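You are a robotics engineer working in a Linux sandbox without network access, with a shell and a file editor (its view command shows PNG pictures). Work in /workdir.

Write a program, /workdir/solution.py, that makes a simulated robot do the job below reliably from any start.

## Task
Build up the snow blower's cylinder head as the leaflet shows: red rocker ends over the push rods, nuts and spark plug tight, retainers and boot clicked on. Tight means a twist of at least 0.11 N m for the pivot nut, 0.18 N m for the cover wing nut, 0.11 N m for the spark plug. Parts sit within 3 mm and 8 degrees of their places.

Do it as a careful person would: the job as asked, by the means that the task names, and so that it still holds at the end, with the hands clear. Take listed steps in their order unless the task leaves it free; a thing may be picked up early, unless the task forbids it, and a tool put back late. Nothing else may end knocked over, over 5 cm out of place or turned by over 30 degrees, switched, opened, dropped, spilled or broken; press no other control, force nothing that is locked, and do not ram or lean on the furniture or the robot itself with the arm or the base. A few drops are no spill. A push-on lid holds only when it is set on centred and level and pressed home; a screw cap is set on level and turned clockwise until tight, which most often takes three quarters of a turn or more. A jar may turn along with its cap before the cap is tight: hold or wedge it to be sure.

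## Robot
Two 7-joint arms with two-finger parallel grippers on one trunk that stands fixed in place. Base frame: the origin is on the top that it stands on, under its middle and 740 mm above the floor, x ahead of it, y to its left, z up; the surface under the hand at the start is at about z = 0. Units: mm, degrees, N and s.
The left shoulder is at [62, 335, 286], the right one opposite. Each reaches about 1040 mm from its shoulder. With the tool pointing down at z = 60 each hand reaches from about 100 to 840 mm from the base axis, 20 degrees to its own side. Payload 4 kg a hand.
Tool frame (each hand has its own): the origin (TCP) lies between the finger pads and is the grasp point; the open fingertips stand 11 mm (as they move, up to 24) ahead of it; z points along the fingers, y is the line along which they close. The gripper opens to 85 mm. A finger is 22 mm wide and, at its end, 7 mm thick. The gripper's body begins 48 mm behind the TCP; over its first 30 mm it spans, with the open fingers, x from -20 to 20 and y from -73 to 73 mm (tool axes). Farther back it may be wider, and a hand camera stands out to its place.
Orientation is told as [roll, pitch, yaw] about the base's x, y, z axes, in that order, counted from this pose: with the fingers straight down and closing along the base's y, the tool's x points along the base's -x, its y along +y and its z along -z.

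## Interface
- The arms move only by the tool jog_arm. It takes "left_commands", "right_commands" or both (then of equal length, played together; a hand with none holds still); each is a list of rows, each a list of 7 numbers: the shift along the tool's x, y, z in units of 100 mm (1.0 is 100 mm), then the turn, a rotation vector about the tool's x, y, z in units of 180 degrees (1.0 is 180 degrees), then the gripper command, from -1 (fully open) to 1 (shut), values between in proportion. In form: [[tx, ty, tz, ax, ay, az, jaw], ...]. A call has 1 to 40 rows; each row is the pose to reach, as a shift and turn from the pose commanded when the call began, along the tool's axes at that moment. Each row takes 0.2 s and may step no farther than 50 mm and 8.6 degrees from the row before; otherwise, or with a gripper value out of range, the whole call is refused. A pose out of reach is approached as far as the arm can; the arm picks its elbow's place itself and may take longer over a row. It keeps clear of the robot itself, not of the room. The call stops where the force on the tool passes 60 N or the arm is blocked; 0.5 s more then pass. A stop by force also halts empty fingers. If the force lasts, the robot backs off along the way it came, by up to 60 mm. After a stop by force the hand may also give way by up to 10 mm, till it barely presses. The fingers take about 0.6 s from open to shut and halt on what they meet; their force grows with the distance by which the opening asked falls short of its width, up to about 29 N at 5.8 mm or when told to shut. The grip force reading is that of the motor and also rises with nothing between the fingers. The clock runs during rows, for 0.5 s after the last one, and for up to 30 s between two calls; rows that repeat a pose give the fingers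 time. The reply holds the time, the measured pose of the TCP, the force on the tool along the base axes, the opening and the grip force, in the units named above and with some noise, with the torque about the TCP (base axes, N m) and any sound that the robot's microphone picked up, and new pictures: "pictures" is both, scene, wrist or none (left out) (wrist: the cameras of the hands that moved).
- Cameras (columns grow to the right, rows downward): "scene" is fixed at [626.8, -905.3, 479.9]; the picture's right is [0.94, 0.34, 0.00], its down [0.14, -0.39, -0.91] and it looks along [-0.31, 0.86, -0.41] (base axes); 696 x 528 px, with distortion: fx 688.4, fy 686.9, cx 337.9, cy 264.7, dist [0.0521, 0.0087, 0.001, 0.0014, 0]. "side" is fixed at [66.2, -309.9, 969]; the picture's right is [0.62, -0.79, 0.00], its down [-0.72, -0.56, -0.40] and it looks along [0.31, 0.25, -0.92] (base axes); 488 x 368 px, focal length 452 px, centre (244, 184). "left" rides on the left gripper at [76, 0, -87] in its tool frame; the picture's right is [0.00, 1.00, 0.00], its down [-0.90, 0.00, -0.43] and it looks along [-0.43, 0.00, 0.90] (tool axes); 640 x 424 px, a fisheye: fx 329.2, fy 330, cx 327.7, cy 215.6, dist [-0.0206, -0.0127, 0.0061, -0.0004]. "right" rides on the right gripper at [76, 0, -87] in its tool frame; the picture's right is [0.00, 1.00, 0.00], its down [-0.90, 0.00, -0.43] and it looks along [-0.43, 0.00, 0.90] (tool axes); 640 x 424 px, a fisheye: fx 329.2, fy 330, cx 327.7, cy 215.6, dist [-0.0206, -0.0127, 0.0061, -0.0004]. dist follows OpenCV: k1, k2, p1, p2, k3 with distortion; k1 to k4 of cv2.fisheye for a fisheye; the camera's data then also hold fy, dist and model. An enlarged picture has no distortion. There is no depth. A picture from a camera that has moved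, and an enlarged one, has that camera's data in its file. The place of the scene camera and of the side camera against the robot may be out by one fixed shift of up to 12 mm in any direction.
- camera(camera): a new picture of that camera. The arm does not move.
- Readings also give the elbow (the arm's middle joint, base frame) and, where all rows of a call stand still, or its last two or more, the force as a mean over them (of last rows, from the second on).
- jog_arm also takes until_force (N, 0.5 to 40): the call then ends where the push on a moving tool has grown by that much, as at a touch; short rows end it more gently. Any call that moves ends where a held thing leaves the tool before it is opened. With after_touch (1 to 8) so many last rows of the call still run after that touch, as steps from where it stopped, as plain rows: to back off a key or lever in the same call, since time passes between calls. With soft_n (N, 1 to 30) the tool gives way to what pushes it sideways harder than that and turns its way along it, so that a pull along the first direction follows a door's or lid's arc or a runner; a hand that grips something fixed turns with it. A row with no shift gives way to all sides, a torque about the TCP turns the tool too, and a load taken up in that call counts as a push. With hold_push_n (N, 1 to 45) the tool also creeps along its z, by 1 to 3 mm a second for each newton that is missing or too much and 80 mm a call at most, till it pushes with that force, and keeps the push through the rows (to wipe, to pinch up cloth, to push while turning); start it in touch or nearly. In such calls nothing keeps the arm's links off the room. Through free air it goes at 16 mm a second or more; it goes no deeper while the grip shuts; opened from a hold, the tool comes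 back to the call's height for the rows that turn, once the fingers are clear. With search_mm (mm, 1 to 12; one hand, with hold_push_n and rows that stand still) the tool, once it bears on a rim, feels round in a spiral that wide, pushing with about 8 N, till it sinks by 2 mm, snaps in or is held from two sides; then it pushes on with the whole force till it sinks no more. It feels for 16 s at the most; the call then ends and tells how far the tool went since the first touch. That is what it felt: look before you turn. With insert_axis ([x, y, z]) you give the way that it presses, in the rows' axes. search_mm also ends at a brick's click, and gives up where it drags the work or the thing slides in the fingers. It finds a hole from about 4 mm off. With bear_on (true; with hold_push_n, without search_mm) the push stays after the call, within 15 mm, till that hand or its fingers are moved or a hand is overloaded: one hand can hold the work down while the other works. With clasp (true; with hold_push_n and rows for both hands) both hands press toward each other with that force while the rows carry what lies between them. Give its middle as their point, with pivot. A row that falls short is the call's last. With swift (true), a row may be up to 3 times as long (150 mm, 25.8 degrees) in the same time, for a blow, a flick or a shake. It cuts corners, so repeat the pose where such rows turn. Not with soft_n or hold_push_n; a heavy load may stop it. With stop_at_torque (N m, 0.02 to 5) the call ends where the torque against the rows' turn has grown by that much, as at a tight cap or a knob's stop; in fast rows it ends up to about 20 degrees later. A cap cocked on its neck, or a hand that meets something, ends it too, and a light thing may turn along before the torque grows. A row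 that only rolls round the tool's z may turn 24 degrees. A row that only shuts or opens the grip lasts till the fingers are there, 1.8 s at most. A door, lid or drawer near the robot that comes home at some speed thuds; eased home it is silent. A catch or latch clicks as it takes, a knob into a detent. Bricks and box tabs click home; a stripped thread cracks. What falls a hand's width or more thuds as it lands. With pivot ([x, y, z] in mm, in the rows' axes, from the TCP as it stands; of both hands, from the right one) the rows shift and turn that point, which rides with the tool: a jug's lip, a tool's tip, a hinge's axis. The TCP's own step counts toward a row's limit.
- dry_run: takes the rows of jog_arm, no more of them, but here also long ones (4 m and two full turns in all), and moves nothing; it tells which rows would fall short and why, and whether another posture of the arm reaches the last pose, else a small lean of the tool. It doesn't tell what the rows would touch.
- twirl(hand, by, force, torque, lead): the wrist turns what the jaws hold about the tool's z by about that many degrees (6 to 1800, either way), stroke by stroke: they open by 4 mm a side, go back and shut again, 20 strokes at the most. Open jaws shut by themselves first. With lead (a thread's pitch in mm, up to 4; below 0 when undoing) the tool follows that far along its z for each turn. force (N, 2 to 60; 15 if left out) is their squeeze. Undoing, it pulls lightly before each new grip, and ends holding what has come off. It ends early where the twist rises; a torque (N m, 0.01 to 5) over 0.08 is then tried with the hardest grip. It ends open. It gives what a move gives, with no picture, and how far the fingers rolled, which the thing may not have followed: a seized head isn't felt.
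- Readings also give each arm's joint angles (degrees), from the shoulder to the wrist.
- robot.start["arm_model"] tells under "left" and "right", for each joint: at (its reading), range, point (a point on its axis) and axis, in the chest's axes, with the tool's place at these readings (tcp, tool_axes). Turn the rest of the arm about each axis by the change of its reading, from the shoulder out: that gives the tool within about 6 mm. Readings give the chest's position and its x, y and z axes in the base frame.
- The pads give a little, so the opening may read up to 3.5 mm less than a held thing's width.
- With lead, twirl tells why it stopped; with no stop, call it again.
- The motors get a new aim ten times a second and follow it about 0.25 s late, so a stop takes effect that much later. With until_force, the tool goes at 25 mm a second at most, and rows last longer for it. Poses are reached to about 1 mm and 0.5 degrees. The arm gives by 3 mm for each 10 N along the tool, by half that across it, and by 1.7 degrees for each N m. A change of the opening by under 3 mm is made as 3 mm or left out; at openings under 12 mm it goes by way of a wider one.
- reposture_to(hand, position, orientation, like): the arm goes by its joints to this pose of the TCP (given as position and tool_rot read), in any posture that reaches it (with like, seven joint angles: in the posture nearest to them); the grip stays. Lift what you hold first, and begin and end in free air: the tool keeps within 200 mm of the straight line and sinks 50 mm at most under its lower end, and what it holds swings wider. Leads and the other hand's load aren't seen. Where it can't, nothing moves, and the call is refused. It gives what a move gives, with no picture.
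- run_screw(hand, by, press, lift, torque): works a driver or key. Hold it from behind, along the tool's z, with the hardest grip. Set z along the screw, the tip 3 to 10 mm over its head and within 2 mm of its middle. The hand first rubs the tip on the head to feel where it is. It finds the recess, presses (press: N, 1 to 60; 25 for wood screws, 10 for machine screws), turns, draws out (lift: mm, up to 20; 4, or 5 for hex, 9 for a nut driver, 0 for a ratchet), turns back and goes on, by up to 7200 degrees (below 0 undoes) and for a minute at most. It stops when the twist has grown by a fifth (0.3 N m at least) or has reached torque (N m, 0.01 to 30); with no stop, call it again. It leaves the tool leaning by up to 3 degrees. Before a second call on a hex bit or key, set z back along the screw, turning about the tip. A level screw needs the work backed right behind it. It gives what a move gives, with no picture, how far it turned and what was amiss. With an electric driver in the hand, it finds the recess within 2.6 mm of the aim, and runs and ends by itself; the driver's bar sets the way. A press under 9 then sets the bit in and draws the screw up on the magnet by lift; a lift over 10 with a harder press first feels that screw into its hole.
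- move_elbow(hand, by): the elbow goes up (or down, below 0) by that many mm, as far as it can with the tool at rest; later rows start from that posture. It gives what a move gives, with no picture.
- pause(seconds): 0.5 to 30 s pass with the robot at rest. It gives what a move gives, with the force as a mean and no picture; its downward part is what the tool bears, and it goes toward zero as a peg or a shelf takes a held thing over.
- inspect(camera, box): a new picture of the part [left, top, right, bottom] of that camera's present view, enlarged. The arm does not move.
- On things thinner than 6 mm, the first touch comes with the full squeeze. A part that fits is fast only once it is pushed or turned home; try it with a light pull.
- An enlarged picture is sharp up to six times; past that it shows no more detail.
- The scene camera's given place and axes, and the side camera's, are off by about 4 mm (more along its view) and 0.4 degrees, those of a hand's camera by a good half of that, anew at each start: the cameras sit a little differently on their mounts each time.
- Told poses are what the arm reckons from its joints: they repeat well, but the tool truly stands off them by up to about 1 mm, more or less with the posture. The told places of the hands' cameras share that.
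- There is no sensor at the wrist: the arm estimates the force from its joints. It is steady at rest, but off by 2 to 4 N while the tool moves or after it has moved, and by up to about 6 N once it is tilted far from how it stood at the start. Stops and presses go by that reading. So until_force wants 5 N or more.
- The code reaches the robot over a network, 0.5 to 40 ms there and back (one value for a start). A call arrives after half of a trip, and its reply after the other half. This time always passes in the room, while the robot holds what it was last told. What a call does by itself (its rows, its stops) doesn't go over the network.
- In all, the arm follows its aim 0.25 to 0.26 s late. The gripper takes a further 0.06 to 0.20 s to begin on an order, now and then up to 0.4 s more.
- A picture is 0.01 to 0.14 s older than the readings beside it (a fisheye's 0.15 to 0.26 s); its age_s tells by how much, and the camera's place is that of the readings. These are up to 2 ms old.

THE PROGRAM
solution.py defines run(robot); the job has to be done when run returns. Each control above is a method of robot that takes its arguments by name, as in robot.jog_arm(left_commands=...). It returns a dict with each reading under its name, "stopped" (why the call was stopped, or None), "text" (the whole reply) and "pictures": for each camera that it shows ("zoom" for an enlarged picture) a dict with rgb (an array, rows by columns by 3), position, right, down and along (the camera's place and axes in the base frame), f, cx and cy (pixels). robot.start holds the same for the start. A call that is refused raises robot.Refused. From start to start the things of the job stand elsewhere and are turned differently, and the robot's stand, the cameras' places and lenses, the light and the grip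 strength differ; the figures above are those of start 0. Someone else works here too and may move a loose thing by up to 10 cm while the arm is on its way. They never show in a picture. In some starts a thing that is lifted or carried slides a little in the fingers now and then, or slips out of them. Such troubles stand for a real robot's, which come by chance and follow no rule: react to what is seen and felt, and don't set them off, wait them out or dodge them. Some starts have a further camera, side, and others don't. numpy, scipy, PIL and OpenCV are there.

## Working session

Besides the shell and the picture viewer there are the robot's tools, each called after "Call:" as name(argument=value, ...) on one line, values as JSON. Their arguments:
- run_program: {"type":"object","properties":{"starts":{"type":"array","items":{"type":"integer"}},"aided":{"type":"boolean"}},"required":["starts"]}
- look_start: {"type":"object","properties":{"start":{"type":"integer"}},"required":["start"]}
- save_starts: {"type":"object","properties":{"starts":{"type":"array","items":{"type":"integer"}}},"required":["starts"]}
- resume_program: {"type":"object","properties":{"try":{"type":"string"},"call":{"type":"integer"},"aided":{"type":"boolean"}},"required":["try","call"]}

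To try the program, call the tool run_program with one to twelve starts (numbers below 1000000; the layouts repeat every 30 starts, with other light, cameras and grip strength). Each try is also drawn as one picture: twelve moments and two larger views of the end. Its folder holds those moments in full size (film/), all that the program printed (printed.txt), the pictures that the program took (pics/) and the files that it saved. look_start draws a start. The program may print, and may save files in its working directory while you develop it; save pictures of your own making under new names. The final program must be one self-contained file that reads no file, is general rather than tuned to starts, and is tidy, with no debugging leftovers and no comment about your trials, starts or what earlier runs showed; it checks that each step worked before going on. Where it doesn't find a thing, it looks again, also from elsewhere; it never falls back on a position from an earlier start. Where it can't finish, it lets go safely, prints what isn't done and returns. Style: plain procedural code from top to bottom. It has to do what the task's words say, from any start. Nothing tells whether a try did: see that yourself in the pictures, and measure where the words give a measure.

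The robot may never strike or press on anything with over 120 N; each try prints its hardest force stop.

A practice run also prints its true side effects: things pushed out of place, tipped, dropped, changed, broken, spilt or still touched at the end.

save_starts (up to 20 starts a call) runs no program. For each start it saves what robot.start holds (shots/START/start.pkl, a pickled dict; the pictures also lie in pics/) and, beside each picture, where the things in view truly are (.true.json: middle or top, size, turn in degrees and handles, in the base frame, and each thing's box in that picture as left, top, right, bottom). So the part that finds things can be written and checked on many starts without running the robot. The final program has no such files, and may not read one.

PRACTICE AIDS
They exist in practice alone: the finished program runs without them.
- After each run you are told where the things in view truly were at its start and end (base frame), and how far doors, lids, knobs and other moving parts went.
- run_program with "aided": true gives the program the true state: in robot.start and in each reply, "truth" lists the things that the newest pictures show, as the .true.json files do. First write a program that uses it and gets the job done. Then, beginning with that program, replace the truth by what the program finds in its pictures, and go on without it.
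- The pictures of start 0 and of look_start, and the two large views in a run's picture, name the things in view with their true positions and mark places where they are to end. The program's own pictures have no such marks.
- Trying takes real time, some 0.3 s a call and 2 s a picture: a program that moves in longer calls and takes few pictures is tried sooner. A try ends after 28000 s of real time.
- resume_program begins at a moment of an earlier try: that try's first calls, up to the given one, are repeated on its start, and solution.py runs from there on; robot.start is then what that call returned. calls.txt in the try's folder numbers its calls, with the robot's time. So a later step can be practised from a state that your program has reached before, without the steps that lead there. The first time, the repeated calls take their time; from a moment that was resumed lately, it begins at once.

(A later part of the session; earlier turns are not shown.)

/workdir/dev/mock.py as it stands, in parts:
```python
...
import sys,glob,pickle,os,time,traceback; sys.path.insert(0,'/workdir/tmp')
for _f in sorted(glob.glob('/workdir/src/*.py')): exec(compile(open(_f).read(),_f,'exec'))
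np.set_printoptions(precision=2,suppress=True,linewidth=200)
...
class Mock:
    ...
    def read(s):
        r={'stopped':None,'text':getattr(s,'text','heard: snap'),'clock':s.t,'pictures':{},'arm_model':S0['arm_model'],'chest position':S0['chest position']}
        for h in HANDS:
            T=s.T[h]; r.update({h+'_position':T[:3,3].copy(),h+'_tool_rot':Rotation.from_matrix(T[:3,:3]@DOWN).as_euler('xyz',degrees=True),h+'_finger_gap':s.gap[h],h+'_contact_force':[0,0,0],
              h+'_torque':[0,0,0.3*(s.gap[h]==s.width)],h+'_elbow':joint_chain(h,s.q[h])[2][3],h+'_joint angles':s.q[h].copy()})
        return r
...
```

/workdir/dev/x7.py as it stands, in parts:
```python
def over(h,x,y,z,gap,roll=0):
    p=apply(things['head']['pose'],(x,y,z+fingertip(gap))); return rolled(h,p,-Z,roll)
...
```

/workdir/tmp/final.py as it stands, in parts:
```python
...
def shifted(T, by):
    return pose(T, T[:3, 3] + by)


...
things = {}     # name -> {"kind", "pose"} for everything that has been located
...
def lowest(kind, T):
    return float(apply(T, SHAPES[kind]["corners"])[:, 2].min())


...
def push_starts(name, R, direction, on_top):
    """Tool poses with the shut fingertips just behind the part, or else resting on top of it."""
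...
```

```bash
cd /workdir; ls runs | tail -14; ls runs/033_start236; grep -rn -i -E "swing|stopped" runs/033_start236/*.txt | cut -c1-250 | head -20; sed -n 690,735p tmp/final.py
```

```text
032_start236
032_start238
033_start208
033_start213
033_start214
033_start216
033_start220
033_start222
033_start223
033_start225
033_start227
033_start229
033_start236
033_start239
calls.txt
cp_0.pkl
cp_1.pkl
cp_10.pkl
cp_11.pkl
cp_12.pkl
cp_13.pkl
cp_2.pkl
cp_3.pkl
cp_4.pkl
cp_5.pkl
cp_6.pkl
cp_7.pkl
cp_8.pkl
cp_9.pkl
film
film.png
log.txt
o004.jpg
o005.jpg
o006.jpg
o007.jpg
o008.jpg
o009.jpg
o010.jpg
o011.jpg
o012.jpg
o013.jpg
o014.jpg
o015.jpg
o016.jpg
o017.jpg
o018.jpg
o019.jpg
o020.jpg
o021.jpg
o022.jpg
o023.jpg
o024.jpg
o025.jpg
o026.jpg
o027.jpg
o028.jpg
o029.jpg
o030.jpg
o031.jpg
o032.jpg
o033.jpg
o034.jpg
o035.jpg
o036.jpg
o037.jpg
o038.jpg
o039.jpg
o040.jpg
o041.jpg
o042.jpg
o043.jpg
o044.jpg
o045.jpg
o046.jpg
o047.jpg
o048.jpg
o049.jpg
o050.jpg
o051.jpg
o052.jpg
o053.jpg
o054.jpg
o057.jpg
o058.jpg
o059.jpg
o060.jpg
o061.jpg
o062.jpg
o063.jpg
o064.jpg
o065.jpg
o066.jpg
o067.jpg
o068.jpg
o069.jpg
o070.jpg
o071.jpg
o072.jpg
o073.jpg
o074.jpg
o075.jpg
o076.jpg
o077.jpg
o078.jpg
o079.jpg
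o080.jpg
o081.jpg
o082.jpg
o083.jpg
o084.jpg
o085.jpg
o086.jpg
o087.jpg
o088.jpg
o089.jpg
o090.jpg
o091.jpg
o092.jpg
o093.jpg
o094.jpg
o095.jpg
o096.jpg
o097.jpg
o098.jpg
o099.jpg
o100.jpg
o101.jpg
o102.jpg
o103.jpg
o104.jpg
o105.jpg
o106.jpg
o107.jpg
o108.jpg
o109.jpg
o110.jpg
o111.jpg
o112.jpg
o113.jpg
o114.jpg
o115.jpg
o116.jpg
o117.jpg
o118.jpg
o119.jpg
o120.jpg
o121.jpg
o122.jpg
o123.jpg
o124.jpg
o125.jpg
o126.jpg
o127.jpg
o128.jpg
o129.jpg
o130.jpg
o131.jpg
o132.jpg
o133.jpg
o134.jpg
o135.jpg
o136.jpg
o137.jpg
o138.jpg
o139.jpg
o140.jpg
o141.jpg
o142.jpg
o143.jpg
o144.jpg
o145.jpg
o146.jpg
o147.jpg
o148.jpg
o149.jpg
o150.jpg
o151.jpg
o152.jpg
o153.jpg
o154.jpg
o155.jpg
o156.jpg
o157.jpg
o158.jpg
o159.jpg
o160.jpg
o161.jpg
o162.jpg
o163.jpg
o164.jpg
o165.jpg
o166.jpg
o167.jpg
o168.jpg
o169.jpg
o170.jpg
o171.jpg
o172.jpg
o173.jpg
o174.jpg
o175.jpg
o176.jpg
o177.jpg
o178.jpg
o179.jpg
o180.jpg
o181.jpg
o182.jpg
o183.jpg
o184.jpg
o185.jpg
o186.jpg
o187.jpg
o188.jpg
o189.jpg
o190.jpg
o191.jpg
o192.jpg
o193.jpg
o194.jpg
o195.jpg
o196.jpg
o197.jpg
o198.jpg
o199.jpg
o200.jpg
o201.jpg
o202.jpg
o203.jpg
o204.jpg
o205.jpg
o206.jpg
o207.jpg
o208.jpg
o209.jpg
o210.jpg
o211.jpg
o212.jpg
o213.jpg
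o214.jpg
o215.jpg
o216.jpg
o217.jpg
o218.jpg
o219.jpg
o220.jpg
o221.jpg
o222.jpg
o223.jpg
o224.jpg
o225.jpg
o226.jpg
o227.jpg
o228.jpg
o229.jpg
o230.jpg
o231.jpg
o232.jpg
o233.jpg
o234.jpg
o235.jpg
o236.jpg
o237.jpg
o238.jpg
o239.jpg
o240.jpg
o241.jpg
o242.jpg
o243.jpg
o244.jpg
o245.jpg
pics
printed.txt
solution.py
v001.pkl
v001.png
v002.pkl
v002.png
v003.pkl
v003.png
v004.pkl
v004.png
v005.pkl
v005.png
v006.pkl
v006.png
v007.pkl
v007.png
v008.pkl
v008.png
v009.pkl
v009.png
v010.pkl
v010.png
v011.pkl
v011.png
v012.pkl
v012.png
v013.pkl
v013.png
v014.pkl
v014.png
v015.pkl
v015.png
v016.pkl
v016.png
v017.pkl
v017.png
v018.pkl
v018.png
v019.pkl
v019.png
v020.pkl
v020.png
v021.pkl
v021.png
v022.pkl
v022.png
v023.pkl
v023.png
v024.pkl
v024.png
v025.pkl
v025.png
v026.pkl
v026.png
v027.pkl
v027.png
v028.pkl
v028.png
v029.pkl
v029.png
v030.pkl
v030.png
v031.pkl
v031.png
v032.pkl
v032.png
v033.pkl
v033.png
v034.pkl
v034.png
v035.pkl
v035.png
v036.pkl
v036.png
v037.pkl
v037.png
v038.pkl
v038.png
v039.pkl
v039.png
v040.pkl
v040.png
v041.pkl
v041.png
v042.pkl
v042.png
v043.pkl
v043.png
v044.pkl
v044.png
v045.pkl
v045.png
v046.pkl
v046.png
v047.pkl
v047.png
v048.pkl
v048.png
v049.pkl
v049.png
v050.pkl
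v050.png
v051.pkl
v051.png
v052.pkl
v052.png
v053.pkl
v053.png
v054.pkl
v054.png
v055.pkl
v055.png
v056.pkl
v056.png
v057.pkl
v057.png
v058.pkl
v058.png
v059.pkl
v059.png
v060.pkl
v060.png
v061.pkl
v061.png
v062.pkl
v062.png
v063.pkl
v063.png
v064.pkl
v064.png
v065.pkl
v065.png
v066.pkl
v066.png
v067.pkl
v067.png
v068.pkl
v068.png
v069.pkl
v069.png
v070.pkl
v070.png
v071.pkl
v071.png
v072.pkl
v072.png
v073.pkl
v073.png
v074.pkl
v074.png
v075.pkl
v075.png
v076.pkl
v076.png
v077.pkl
v077.png
v078.pkl
v078.png
v079.pkl
v079.png
v080.pkl
v080.png
v081.pkl
v081.png
v082.pkl
v082.png
v083.pkl
v083.png
v084.pkl
v084.png
v085.pkl
v085.png
v086.pkl
v086.png
v087.pkl
v087.png
v088.pkl
v088.png
v089.pkl
v089.png
v090.pkl
v090.png
v091.pkl
v091.png
v092.pkl
v092.png
v093.pkl
v093.png
v094.pkl
v094.png
v095.pkl
v095.png
v096.pkl
v096.png
v097.pkl
v097.png
v098.pkl
v098.png
v099.pkl
v099.png
v100.pkl
v100.png
v101.pkl
v101.png
v102.pkl
v102.png
v103.pkl
v103.png
v104.pkl
v104.png
v105.pkl
v105.png
v106.pkl
v106.png
v107.pkl
v107.png
v108.pkl
v108.png
v109.pkl
v109.png
v110.pkl
v110.png
v111.pkl
v111.png
v112.pkl
v112.png
v113.pkl
v113.png
v114.pkl
v114.png
v115.pkl
v115.png
v116.pkl
v116.png
v117.pkl
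v117.png
v118.pkl
v118.png
v119.pkl
v119.png
v120.pkl
v120.png
v121.pkl
v121.png
v122.pkl
v122.png
v123.pkl
v123.png
v124.pkl
v124.png
v125.pkl
v125.png
v126.pkl
v126.png
v127.pkl
v127.png
v128.pkl
v128.png
v129.pkl
v129.png
v130.pkl
v130.png
v131.pkl
v131.png
v132.pkl
v132.png
v133.pkl
v133.png
v134.pkl
v134.png
v135.pkl
v135.png
v136.pkl
v136.png
v137.pkl
v137.png
v138.pkl
v138.png
v139.pkl
v139.png
v140.pkl
v140.png
v141.pkl
v141.png
v142.pkl
v142.png
v143.pkl
v143.png
v144.pkl
v144.png
v145.pkl
v145.png
v146.pkl
v146.png
v147.pkl
v147.png
v148.pkl
v148.png
v149.pkl
v149.png
v150.pkl
v150.png
v151.pkl
v151.png
v152.pkl
v152.png
v153.pkl
v153.png
v154.pkl
v154.png
v155.pkl
v155.png
v156.pkl
v156.png
v157.pkl
v157.png
v158.pkl
v158.png
v159.pkl
v159.png
v160.pkl
v160.png
v161.pkl
v161.png
v162.pkl
v162.png
v163.pkl
v163.png
v164.pkl
v164.png
v165.pkl
v165.png
v166.pkl
v166.png
v167.pkl
v167.png
v168.pkl
v168.png
v169.pkl
v169.png
v170.pkl
v170.png
v171.pkl
v171.png
v172.pkl
v172.png
v173.pkl
v173.png
v174.pkl
v174.png
v175.pkl
v175.png
v176.pkl
v176.png
v177.pkl
v177.png
v178.pkl
v178.png
v179.pkl
v179.png
v180.pkl
v180.png
v181.pkl
v181.png
v182.pkl
v182.png
v183.pkl
v183.png
v184.pkl
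v184.png
v185.pkl
v185.png
v186.pkl
v186.png
v187.pkl
v187.png
v188.pkl
v188.png
v189.pkl
v189.png
v190.pkl
v190.png
v191.pkl
v191.png
v192.pkl
v192.png
v193.pkl
v193.png
v194.pkl
v194.png
v195.pkl
v195.png
v196.pkl
v196.png
v197.pkl
v197.png
v198.pkl
v198.png
v199.pkl
v199.png
v200.pkl
v200.png
v201.pkl
v201.png
v202.pkl
v202.png
v203.pkl
v203.png
v204.pkl
v204.png
v205.pkl
v205.png
v206.pkl
v206.png
v207.pkl
v207.png
v208.pkl
v208.png
v209.pkl
v209.png
v210.pkl
v210.png
v211.pkl
v211.png
v212.pkl
v212.png
v213.pkl
v213.png
v214.pkl
v214.png
v215.pkl
v215.png
v216.pkl
v216.png
v217.pkl
v217.png
v218.pkl
v218.png
v219.pkl
v219.png
v220.pkl
v220.png
v221.pkl
v221.png
v222.pkl
v222.png
v223.pkl
v223.png
v224.pkl
v224.png
v225.pkl
v225.png
v226.pkl
v226.png
v227.pkl
v227.png
v228.pkl
v228.png
v229.pkl
v229.png
v230.pkl
v230.png
v231.pkl
v231.png
v232.pkl
v232.png
v233.pkl
v233.png
v234.pkl
v234.png
v235.pkl
v235.png
v236.pkl
v236.png
v237.pkl
v237.png
v238.pkl
v238.png
v239.pkl
v239.png
v240.pkl
v240.png
v241.pkl
v241.png
v242.pkl
v242.png
v243.pkl
v243.png
v244.pkl
v244.png
v245.pkl
v245.png
runs/033_start236/log.txt:185:#79 jog_arm right {'right_commands': 18, 'until_force': 7} t 155.1 p [339.1, -227.1, 82.4] r [0.1, 1.7, -80.9] F [0.3, -1.3, 1.0] T [0.31, 0.13, 0.04] g 20.4 28.4 q [-7, 26, -33, 131, 27, 28, 52] ['stopped in row 18 (rig
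runs/033_start236/log.txt:312:#163 jog_arm right {'right_commands': 8, 'until_force': 7} t 300.2 p [377.5, -196.7, 102.3] r [0.0, -0.6, 158.9] F [-3.8, 1.8, 1.9] T [0.01, -0.53, 0.07] g 21.6 28.8 q [12, 25, -14, 122, 9, 35, -53] ['stopped in row 8 (r
runs/033_start236/log.txt:459:SWING left [ 48.  69. -34.   6.   4. 117. 108.] [93. 38. -1. 90. 40. 86. 40.]
runs/033_start236/log.txt:492:#278 jog_arm left {'left_commands': 16} t 482.0 p [246.1, -57.7, 194.9] r [0.0, 0.1, 29.7] F [1.7, 0.3, 0.1] T [0.21, 0.17, -0.03] g 0.0 22.7 q [48, 25, -23, 99, 11, 58, 76] ['stopped in row 3 (left hand): the held thing
runs/033_start236/log.txt:493:TROUBLE the left hand was stopped on its way
runs/033_start236/log.txt:523:#296 jog_arm left {'left_commands': 17} t 512.8 p [203.3, 13.9, 203.7] r [14.1, -2.3, 29.2] F [0.7, -0.5, 2.1] T [0.11, 0.08, -0.09] g 0.0 22.9 q [44, 26, -32, 100, 13, 73, 70] ['heard: thud', 'stopped in row 4 (left han
runs/033_start236/log.txt:524:TROUBLE the left hand was stopped on its way
runs/033_start236/log.txt:583:#331 jog_arm left {'left_commands': 3} t 562.6 p [339.2, -225.7, 115.4] r [-0.2, -0.3, 129.0] F [1.4, 0.8, 0.0] T [0.18, 0.04, -0.18] g 10.0 0.1 q [58, 53, -13, 60, 11, 69, -19] ['stopped in row 3 (left hand): the held t
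runs/033_start236/log.txt:678:#396 jog_arm right {'right_commands': 8, 'until_force': 7} t 667.3 p [339.4, -226.4, 110.5] r [0.0, -0.7, 128.8] F [-0.1, -0.9, -0.2] T [0.15, 0.06, -0.2] g 21.9 28.9 q [30, 18, 14, 130, -9, 33, -61] ['stopped in row 3 (
runs/033_start236/log.txt:680:#397 jog_arm right {'right_commands': 3, 'hold_push_n': 8, 'search_mm': 3} t 674.5 p [339.1, -226.7, 101.0] r [0.0, -1.5, 129.0] F [-1.3, 0.1, -1.0] T [0.23, -0.2, 0.03] g 21.2 28.6 q [29, 20, 12, 130, -11, 31, -59] ['th
runs/033_start236/log.txt:765:#451 jog_arm right {'right_commands': 16, 'until_force': 7} t 754.9 p [301.8, -179.8, 90.8] r [0.0, 0.0, 143.4] F [-2.0, 0.7, 0.8] T [0.18, -0.29, -0.09] g 6.0 26.9 q [40, 20, 11, 134, -8, 27, -60] ['stopped in row 16 (r
runs/033_start236/log.txt:849:#497 jog_arm right {'right_commands': 13, 'until_force': 7} t 819.3 p [303.9, -181.5, 113.2] r [0.7, -0.4, 128.7] F [-1.1, 1.0, -0.1] T [-0.06, 0.01, -0.2] g 12.1 29.0 q [58, 18, 34, 132, -18, 35, -62] ['stopped in row 1
runs/033_start236/log.txt:893:#520 jog_arm right {'right_commands': 6, 'until_force': 7} t 852.4 p [357.3, -173.9, 129.5] r [-0.1, 1.1, -141.1] F [-1.4, 0.2, 1.2] T [0.07, 0.07, -0.1] g 17.2 28.4 q [31, 18, 5, 123, -3, 38, 15] ['stopped in row 6 (rig
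runs/033_start236/log.txt:1116:#669 jog_arm right {'right_commands': 6, 'until_force': 7} t 1110.0 p [319.9, -203.8, 131.6] r [-0.6, 0.7, -141.2] F [-1.5, 0.6, -0.3] T [-0.1, -0.09, -0.06] g 16.8 29.3 q [14, 14, -12, 130, 4, 36, 9] ['stopped in row 6
runs/033_start236/log.txt:1432:#886 jog_arm right {'right_commands': 6, 'until_force': 7} t 1526.7 p [408.2, -132.4, 103.7] r [0.3, -0.2, -156.7] F [-1.6, 1.6, 0.4] T [-0.07, -0.15, 0.02] g 12.1 28.8 q [4, 34, -36, 111, 29, 45, -34] ['stopped in row 
runs/033_start236/log.txt:1552:#965 jog_arm right {'right_commands': 16, 'until_force': 7} t 1738.0 p [337.7, -187.9, 144.1] r [0.2, 0.0, -96.4] F [-0.3, 0.5, -3.8] T [-0.11, 0.17, 0.02] g 28.7 28.6 q [34, 15, 8, 125, -3, 40, 60] ['stopped in row 16 
runs/033_start236/log.txt:1591:#988 jog_arm right {'right_commands': 7, 'until_force': 7} t 1770.1 p [338.0, -188.1, 164.9] r [0.0, 0.0, -156.2] F [-1.7, 0.2, 0.4] T [0.08, -0.15, 0.15] g 16.0 29.0 q [53, 13, 31, 124, -9, 46, 8] ['stopped in row 7 (r
runs/033_start236/log.txt:1663:#1038 jog_arm right {'right_commands': 18, 'stop_at_torque': 0.3} t 1916.2 p [337.7, -188.0, 157.6] r [-0.1, 0.1, 157.8] F [-1.7, -0.7, 0.4] T [0.06, -0.15, -0.14] g 16.0 28.2 q [56, 14, 35, 124, -12, 44, -35] ['stopped
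runs/033_start236/log.txt:1672:#1043 jog_arm right {'right_commands': 13, 'stop_at_torque': 0.3} t 1922.8 p [338.3, -188.3, 157.4] r [0.0, 0.1, 150.4] F [-2.0, -0.5, 0.0] T [-0.01, -0.29, -0.16] g 16.0 28.3 q [56, 14, 35, 124, -12, 44, -43] ['stopped
runs/033_start236/log.txt:1720:#1073 jog_arm right {'right_commands': 4} t 1974.2 p [493.0, -429.2, 78.2] r [0.1, -0.3, -128.4] F [-1.3, 1.0, -1.4] T [-0.01, -0.11, -0.13] g 0.0 23.3 q [3, 36, 23, 106, -20, 42, 83] ['stopped in row 4 (right hand): th
        if not arrive(hand, path[:halt]):
            return False
        path = path[halt:]
        try:
            reposture(hand, tool_pose(hand), best_posture(hand, tool_pose(hand)))
        except state["robot"].Refused:
            control("move_elbow", hand=hand, by=300)
    return can_follow(hand, path, posture(hand)) and arrive(hand, path)


def swing(hand, goal, load):
    """Takes the hand to the goal by its joints, high over the bench. This also undoes a wound-up wrist."""
    here, above = [shifted(T, Z * max(0, CRUISE + load + 15 - T[2, 3])) for T in (tool_pose(hand), goal)]
    arrive(hand, straight(tool_pose(hand), here))
    start, end = posture(hand), postures_along(hand, [goal] * 3 + straight(goal, above) + [above], best_posture(hand, goal))[-1]
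    ready = best_posture(hand, ready_pose(hand))
    high = [joints - (0, 15, 0, min(joints[3] - 20, 25), 0, 0, 0) for joints in (start, ready, end)]
    cloud = obstacles([state["held"][hand]])[::3]
    for stops in ([], high[::2], [ready], high) if among(joint_chain(hand, end)[0], [above], 15, 6) else ():
        legs = list(zip([start, *stops], [*stops, end]))
        if all(posture_is_free(hand, joints, load, cloud) and arm_clearance(hand, joint_chain(hand, joints)[0]) > -10
               for a, b in legs for joints in np.linspace(a, b, int(np.abs(b - a).max() / 5) + 3)[1:-1]):
            for a, b in legs:
                for joints in np.linspace(a, b, int(np.abs(b - a)[:6].max() / 60) + 2)[1:]:
                    reposture(hand, above if np.allclose(joints, end) else joint_chain(hand, joints)[0], joints)
            if arrive(hand, straight(above, goal)):
                return
            break
    state["shunned"].append(goal)
    raise Trouble("there is no free way for the %s hand" % hand)


def go(hand, path, goal, load=0):
    if not (path and drive(hand, path, load)):
        swing(hand, goal, load)


def travel(hand, goal, load=0, opening=None):
    """Takes the hand to the goal by a free way. The fingers narrow to the opening as it sets out, or widen at the goal."""
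    path = route(hand, goal, load)
    if opening is not None:
        state["opening"][hand] = min(opening, state["opening"][hand])
    go(hand, path, goal, load)
    if opening is not None and opening > state["opening"][hand]:
        set_opening(hand, opening)
```

```bash
cd /workdir; grep -n -E '#|"""' tmp/final.py | grep -v -- '-----' | cut -c1-170
```

```text
7:# Geometry. Units are mm and degrees; a pose is a 4x4 matrix.
79:    """The pose after a shift step[:3] and a turn step[3:] about its own origin."""
88:# Shapes are unions of convex solids, with sample points on their edges and faces.
93:    """The convex hull of the points. Only a traced solid's edges are sought in pictures."""
110:    """A convex solid of revolution about z; the profile lists (radius, height)."""
126:    """Points spread over the faces, in strips along each triangle's longest side."""
140:    """Holes are (x, y, z, radius, side): round mouths that open along side * z."""
168:    """Which of the points the solids hide from the eye (all in the solids' frame)."""
186:# The things of the job. A part's origin is its middle, and its z points up once it is fitted.
242:        # A rod's sides go with any straight edge, so where it could be mistaken its ends count for more.
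273:    """How far the fingertips stand ahead of the TCP at this opening."""
278:    """The room that the fingers take up between two openings."""
301:# What is known during a run
306:DOWN = np.diag([-1.0, 1.0, -1.0])    # the tool's axes with the fingers straight down
307:state = {}      # the robot, its latest reading, each hand's commanded opening, the bench's axes
308:things = {}     # name -> {"kind", "pose"} for everything that has been located
312:    """A step did not work as planned."""
343:# Reach and clearance
347:FOLDED = 247        # the nearest that the wrist comes to the shoulder
348:BACK_WALL = 265     # the bench's post stands this far behind the small parts board
357:    """Elbow and wrist for a TCP position and tool axis, with the elbow as high as it goes."""
366:    """The forearm's direction, taken to lean outward a little even where it hangs straight down."""
373:    """The tool pose at which the last joint stands at about this angle."""
385:    """Roughly how many degrees the arm stays inside its limits at this tool pose."""
393:    """The tool's pose at these joint angles, and for each joint its axis and a point on it."""
405:    """The joint angles for this tool pose with the elbow as high as it goes."""
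423:    """The joint angles at the start and after each row. The arm moves its joints as little as it can, so its elbow drifts."""
437:    """Whether the joints allow this path, with the elbow clear of the wall."""
444:    """How far the points stay in front of the post, and of the back board that shows to its left."""
454:    """Whether the elbow has drifted far or toward the wall, or the shoulder has wound up."""
478:    """A lower bound of the distance from the points to the hull, in its own frame (30 at most)."""
502:    """The clearance of the hand and of a load that hangs this far below the TCP."""
521:    """How far the arm's links stay from the back wall, the trunk's pole and the other arm."""
529:    """Notes where this arm stands while the other one works."""
544:# Moving
547:CRUISE = 185    # the height at which a hand and its load clear everything on the bench
548:ROLL_STEP = 12  # the roll a row that the wrist can follow
561:    """Runs through the poses, one a row. Tells whether the hand got to the end."""
589:    """Poses from A to B through the points via, with the wrist rolling the way that its joint allows."""
609:    """The freest way over the things on the bench, and its margin. The load hangs that far below the TCP."""
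632:    """A free way to the goal, if need be by way of a place high in front of the arm. Empty if there is none."""
651:    """Whether the arm can go from these joint angles to its best posture, with the tool swinging freely meanwhile."""
672:    """Follows the path through free air. Tells whether the arm's joints allowed that."""
682:    """Follows a long path, with halts to straighten the arm before it gets strained. Tells whether it got to the end."""
701:    """Takes the hand to the goal by its joints, high over the bench. This also undoes a wound-up wrist."""
728:    """Takes the hand to the goal by a free way. The fingers narrow to the opening as it sets out, or widen at the goal."""
738:    """A pose high over the bench, close to the arm's own base and clear of the wall."""
745:    """Raises the arm out of the other one's way."""
779:# Pictures. A view is an enlarged, undistorted picture of a hand camera with that camera's pose.
787:    """The camera's pose on the hand, with the correction found by calibration."""
800:    """A view of the ball of this radius round the target."""
818:    """The view with its camera's pose as the latest calibration has it."""
841:    """Free tool poses from which the camera sees the target a little above its picture's middle."""
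858:    """About how many seconds the hand needs to get there."""
872:    """Viewpoints that are near at hand and whose lines of sight lie about this many degrees apart."""
884:    """Views of the ball round the target from up to this many sides."""
905:# Fitting a shape's edges to the edges in views
910:    """Indices of the shape's edge points that the view shows. Covers are (solids, pose) that may hide them."""
923:    """For each shown edge point, the strength and offset of the picture's edges across it."""
943:    """How the edge points move across their edges per mm that they move in the camera's axes, and their places."""
960:    """The step that lays the edge points on the picture's edges, with the prior (firmness, pull)."""
973:    """The prior for a pose that may be off by this spread of shift and turn along the axes."""
979:    """Moves the pose until the shape's edges lie on the edges in the views."""
989:    """The share of the shape's shown edges that the views confirm."""
999:    """Finds the error of the hand camera's mount from views of the head. Gives the head's pose."""
1019:# Finding parts by their colours and silhouettes
1030:    """Brightness, redness and yellowness of each pixel once the camera's colour cast is taken out."""
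1036:    """How well each pixel goes with each colour of the parts, from 0 to 1."""
1040:        reddest = redness + 16 * clipped    # where the camera clips the red, a thing is redder than it looks
1071:    """The pixels that neither the fingers nor any known thing account for."""
1089:    """Places round the centre where something unknown lies, as (middle, half width)."""
1105:    """The ways in which a part of this kind may be turned."""
1126:    """The poses at the site at which the part's silhouette goes best with the views, with their scores."""
1165:    """How well the colours in and round the part's silhouette go with it, from -1 to 1."""
1200:    """The nearest pose in which the part rests flat on the bench or a board, if there is one close by."""
1212:    """The pose refined on the edges, and how sure it is that the part lies there, from about 0 to 1."""
1224:    """Other poses in which the part would look much the same."""
1236:    """The best of the fits from these poses and from their winner's look-alikes, as (sureness, pose)."""
1243:    """The views in which nothing known hides the point, and their masks."""
1249:    """For each likely kind, the best fit at the site as (sureness, kind, pose)."""
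1268:# Locating the head, the boards and the leaflet
1275:    """The factors that give the surface under this grid its known colour."""
1281:    """The pose on the grid at which a rectangle of this colour stands out best from what is round it."""
1300:    """The best fit of a thing that stands on the bench, from these starting poses, as (edge match, pose)."""
1317:    """Locates the head, the boards to its left and right and the leaflet behind them. Tells whether all were seen."""
1354:    """The best fit of the head near these guesses, as (edge match, pose). The parts on it hide some of it."""
1362:    """Looks for the head round where it stood: from several sides, or from where the hand is if that holds a part."""
1374:    """Finds the colour cast and the mounting error of this hand's camera from views of the head."""
1393:    """Finds the furnishings from high over the bench and sets up both hand cameras."""
1409:# Keeping track of the loose parts
1414:SURE = 0.58     # from this sureness on, a fit is taken to be a part
1431:    """Whether the part could lie there: not in another part or the leaflet, nor where close looks have twice denied it."""
1438:    """Notes a part that was missing. Tells whether it did."""
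1461:    """Notes rods that stand in their holders or on end. They mirror the wood, so only their edges and tips show."""
1475:    """Brings what is known about the loose parts round the centre up to date."""
1503:    """Looks for parts round the centre, from other sides than before."""
1521:    """For eight directions, how near each pixel lies to such an edge that the known (shape, pose) pairs don't account for."""
1536:    """Where on the deck's cloud of points a part that is turned by R (in the head's axes) comes to rest, in steps of 3 mm."""
1547:    """The poses on the head at which a part's outline meets the most stray edges, the best first."""
1565:    """The pose refined on the edges, and the share of its whole outline, hidden or not, that the views confirm."""
1572:    """Notes missing parts that have dropped on the head, where colours tell too little."""
1597:    """The hand that has the best view of the point, the one at work if it will do."""
1607:    """Looks over the bench, ever wider and with both hands, until no part of these kinds is missing."""
1626:# Planning a move: a grasp, and where the part goes with it (to its seat, or down again on the bench)
1632:# Where the pads may bear: the closing axis (None: any across z), the width, the two ends of the
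1633:# line of contact, and whether the part can be fitted in that grip.
1649:LEAN = {"retainer": 35, "nut": 24, "spring": 14, "rocker": 20, "wing nut": 10}   # a part rights itself from this lean
1650:FIT_TILT = {"rod": 50}     # how far the tool may stand off the part's axis while the part is fitted
1656:    """The directions in the part's frame along which the fingers might close."""
1665:    """Grasps of a part at the pose P, the firmest first. Their pose is the tool's, in the part's frame."""
1703:    """How the hand gets to the pose T from above: the room there, the fingers' opening and the poses on the way down."""
1730:    """Whether the hand can stand upright at this point."""
1735:    """Whether the hand can come down to this pose from high above, well inside its joints' ranges."""
1741:    """How near the arm comes to its limits at this pose; 0 at best."""
1747:    """The best way to bring the part to one of its seats in this grasp."""
1767:    """For places on the bench: the height of the surface, the room round them, and how good they are for this part.
1769:    With overhang, only places just inside a board's edge count, where a lying rod's end can be taken at a slant."""
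1783:    """Open, level places on the bench or the boards where one of these hands can handle the part, the best first."""
1798:    """Poses over the origin in which the part can be let go from this grasp, each with the pose it then settles in.
1800:    Each of the moves that are to follow, bar the last, can turn the part by a quarter."""
1819:    """A way to set the part down from this grasp, so that this many more moves bring it to its seat."""
1839:    """The first of this many moves that bring the part from the pose P to its seat."""
1889:# Planning a push, for a part that lies where no grasp will do
1894:    """The shifts along the bench that are free and take the part to a more open place, the best first."""
1911:    """Tool poses with the shut fingertips just behind the part, or else resting on top of it."""
1932:    """A push with the fingertips, as the hand, its way to the start and its pose at the end."""
1959:# Looking closely, picking up and setting down
1968:    """The solids that may hide some of this part."""
1975:    """The best fit on the edges of close views, as (edge match, pose). The first start is the likeliest."""
1984:    """Above 0 if the view confirms the way up of this pose of a nut, whose underside is countersunk; 0 if it can't tell."""
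1996:    """The pose T of a retainer with the way up that it had before. One that toppled lies on the face it fell toward."""
2004:    """The same pose of a round part, with its x axis level."""
2010:    """Notes that the part is of another kind. What has been taken for that kind so far has to be found anew."""
2019:    """The best fit of a part that rests on the bench or a board, as (sureness, pose), unless another kind fits far better."""
2036:    """Looks at a loose part from close by and renews its pose."""
2073:    """Renews the held part's pose in the hand, where it may have slid or swung."""
2087:    """Lifts the hand clear of whatever is on the bench."""
2128:    """Slides the part along the bench with the fingertips, which stand behind it or bear on top of it."""
2150:    """How far the held part may reach below the fingers."""
2186:    """Sets the held part down on an open spot, leaning as it does now."""
2202:# Fitting the parts to the head
2205:# Each step of the leaflet: the part's kind, and its middle's place on the head once it is fitted.
2211:# How high a part rests over its place before it is screwed or clicked on, and how far it slides to get there.
2214:# Where the fingers hold a threaded part: their tips' height on the head, the width held and the opening between strokes.
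2219:# The twist is read with much noise, so the last five strokes have to reach both a peak and a sum of sizes (N m).
2221:# Where the fingertips bear on a part that clicks on, and their opening.
2231:    """Renews the head's pose from where the hand stands."""
2244:    """The tool pose that brings the held part to this pose on the head, turning a round part no more than needed."""
2253:    """Brings the held part from its hovering place to just over where it goes in."""
2265:    """Lowers the held part to where it rests, feeling for the way in if it lands on a rim. Tells whether it got there."""
2277:    """Carries the held part to the head and lets go of it where it rests."""
2303:    """The edge match and the pose of a part that should be on or over its seat."""
2314:    """Looks at a part that was put on the head, from more sides if in doubt. Gives its height over its place."""
2337:    """The TCP's point for fingertips at this height over the part, and the highest and lowest free wrist angle there."""
2356:    """The wrist angle, low at the least, to which the arm can roll before its drifting elbow nears the wall."""
2364:    """Rolls the wrist clockwise about the axis that it was last told, which a gripped part may have pulled it off."""
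2371:    """Rolls the wrist to this angle where it stands, and ends over the point."""
2378:    """Brings the open fingers round a part on the head."""
2394:    """Grips, turns clockwise and lets go. Gives the twist at the end, and how far the hand turned."""
2406:    """The highest wrist angle at which the fingers stand square to the part's wings or flats."""
2418:    """Runs the part down its thread by quick strokes. Tells whether the twist stopped them."""
2439:    """Turns on by short, slow strokes and notes their twists. Tells whether these rose far enough."""
2485:    """Presses the part home. A retainer's looks don't tell its way up: one that sinks deep or twice fails to click is turned over."""
2509:    """Screws or clicks the part on, if it is of that kind, and checks it."""
2526:    """A loose part of this kind and the plan for its next move toward the place. With no plan, it has been pushed instead."""
2549:    """Brings a part of this kind to its place, by way of the bench if it has to be turned, and fastens it there."""
2565:    """Gets the working hand empty and clear after a step went wrong, and finds the head again if it was moved."""
2582:    """Tries a step of the leaflet until it has worked. Gives what stood in the way, if it never did."""
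2595:    """Sets down what is held and raises the hand."""
```

```bash
cd /workdir; for n in 223,226 1738,1745 1944,1950 1974,1992 2194,2198 2484,2487; do sed -n "${n}p" tmp/final.py; echo ...; done; cat tmp/sub.py; grep -n -E "open\(|pickle|import |imwrite|imread|print\(" tmp/final.py
```

```text
def drum(radius, half, chamfer, colour):
    return lathe([(radius - chamfer, -half), (radius, chamfer - half), (radius, half - chamfer), (radius - chamfer, half)], colour)

...


def awkwardness(hand, T):
    """How near the arm comes to its limits at this pose; 0 at best."""
    return (abs(roll_of(hand, T)) / 150 + max(0, 20 - reach_margin(hand, T)) / 12
            + np.maximum(0, np.abs(best_posture(hand, T))[[0, 3, 4, 6]] - (100, 130, 100, 125)) @ (1 / 25, 1 / 12, 1 / 30, 1 / 25))


...
        for i in np.argsort([cost - 3 * min(0, R[:, 2] @ direction) for _, R, cost in stances]):
            hand, R, _ = stances[i]
            if (heading, i) not in entries:
                entries[heading, i] = [access(hand, T, 0, cloud, spare=(0,), lift=5) for T in push_starts(name, R, direction, on_top)
                                       if within_reach(hand, T) and not among(T, things[name]["failed"], 12, 20)]
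            for way in [entry["way"] for entry in entries[heading, i] if entry]:
                end = shifted(way[-1], shift + 3 * direction)
...
def close_fit(kind, starts, views, firmness, covers, reach=3.0):
    """The best fit on the edges of close views, as (edge match, pose). The first start is the likeliest."""
    per_mm = min(view["f"] / norm(starts[0][:3, 3] - eye_of(view)) for view in views)
    poses = [refine(SHAPES[kind], T, views, firmness, [int(mm * per_mm) + 2 for mm in (reach, reach / 2, 0.6)], covers)
             for T in starts]
    fits = [(edge_match(SHAPES[kind], T, views, covers, max(1.0, 0.2 * per_mm)), T) for T in poses]
    return max(fits, key=lambda fit: fit[0] + 0.08 * (fit is fits[0]))


def nut_uprightness(T, view):
    """Above 0 if the view confirms the way up of this pose of a nut, whose underside is countersunk; 0 if it can't tell."""
    facing = unit(eye_of(view) - T[:3, 3]) @ T[:3, 2]
    if abs(facing) < 0.25:
        return 0.0
    rays = np.array([turn(Z * azimuth) @ X for azimuth in np.arange(0, 360, 7.5)])
    centres = level_grid((0, 0), 0.5, 0.125, 6.3 * np.sign(facing))[:9, :9].reshape(-1, 1, 3)
    inner, outer = [sampled(view["smooth"], view, apply(T, centres + rays * radius)).mean(axis=2) for radius in (4.2, 4.65)]
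    contrast = np.median(np.abs(np.log((inner + 10) / (outer + 10))), axis=1).max()
    return facing * np.clip(0.036 - contrast, -0.02, 0.02)
...
            entry = is_easy(hand, T) and access(hand, T, finger_gap(hand) + 5, obstacles([name], spot), False)
            if entry:
                P = T @ state["grip"]
                return set_down(hand, {**entry, "pose": P, "settled": shifted(P, Z * (spot[2] - lowest(things[name]["kind"], P)))})
    raise Trouble("there is no room to set the %s down" % things[name]["kind"])
...
def click_on(hand, name):
    """Presses the part home. A retainer's looks don't tell its way up: one that sinks deep or twice fails to click is turned over."""
    thing, kind = things[name], things[name]["kind"]
    check_on_seat(hand, name)
...
def sub(p,a,b):
    p='/workdir/src/'+p if '/' not in p else p
    s=open(p).read(); assert s.count(a)==1,(p,s.count(a),a); open(p,'w').write(s.replace(a,b,1))
def between(p,a,b,new):
    p='/workdir/src/'+p if '/' not in p else p
    s=open(p).read(); i=s.index(a); j=s.index(b,i) if b else len(s); open(p,'w').write(s[:i]+new+s[j:])
1:import cv2
2:import numpy as np
3:from scipy.spatial import ConvexHull, cKDTree
4:from scipy.spatial.transform import Rotation
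2615:        print("Not finished: %s. Still to be fitted: %s." % (error, ", ".join(kind for kind, _ in STEPS[done:])))
2619:        print("The hand could not be drawn back: %s." % error)
2621:        print("The cylinder head is built up.")
```

```bash
cd /workdir; cp -r src src_033; cp tmp/final.py tmp/final_033.py
cat > tmp/cosmetic.py <<'EOF'
import glob
def sub(a,b):
    hits=[p for p in glob.glob('/workdir/src/*.py') if a in open(p).read()]
    assert len(hits)==1,(a,hits)
    s=open(hits[0]).read(); assert s.count(a)==1
    open(hits[0],'w').write(s.replace(a,b))
sub("(radius, half - chamfer), (radius - chamfer, half)], colour)","(radius, half - chamfer), (radius - chamfer, half)],\n                 colour)")
sub("- (100, 130, 100, 125)) @ (1 / 25, 1 / 12, 1 / 30, 1 / 25))","- (100, 130, 100, 125))\n            @ (1 / 25, 1 / 12, 1 / 30, 1 / 25))")
sub("spare=(0,), lift=5) for T in push_starts(name, R, direction, on_top)","spare=(0,), lift=5)\n                                       for T in push_starts(name, R, direction, on_top)")
sub('{**entry, "pose": P, "settled": shifted(P, Z * (spot[2] - lowest(things[name]["kind"], P)))})','{**entry, "pose": P,\n                                       "settled": shifted(P, Z * (spot[2] - lowest(things[name]["kind"], P)))})')
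sub('''"""Presses the part home. A retainer's looks don't tell its way up: one that sinks deep or twice fails to click is turned over."""''',
    '''"""Presses the part home.\n\n    A retainer's looks don't tell its way up: one that sinks deep or twice fails to click is turned over."""''')
sub("The first start is the likeliest.","The first pose given is the likeliest.")
sub("# What is known during a run","# What is known about the robot and the things")
EOF
python3 tmp/cosmetic.py && python3 dev/clean.py solution.py && python3 -m py_compile solution.py
python3 - <<'EOF'
import ast
def strip(p):
    t=ast.parse(open(p).read())
    for n in ast.walk(t):
        if isinstance(n,(ast.FunctionDef,ast.ClassDef)) and ast.get_docstring(n): n.body[0].value.value=''
    return ast.dump(t)
print("same code:",strip('/workdir/solution.py')==strip('/workdir/tmp/final_033.py'))
EOF
grep -c -E "\blog\(" solution.py; grep -n -E "\blog\(" solution.py; grep -n -E "truth|pickle|imwrite|open\(" solution.py; df -h /workdir | tail -1
```

```text
unused top-level []
undefined []
2627 lines; longest 130 over 130: 0
same code: True
3
1032:    red, green, blue = np.log(view["smooth"] * np.float32(gain) + 3).transpose(2, 0, 1)
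1523:    dx, dy = [cv2.Sobel(np.log(view["smooth"] + 20), -1, *order, scale=0.25) for order in ((1, 0), (0, 1))]
1994:    contrast = np.median(np.abs(np.log((inner + 10) / (outer + 10))), axis=1).max()
/dev/vda        252G   25G   58G  30% /
```

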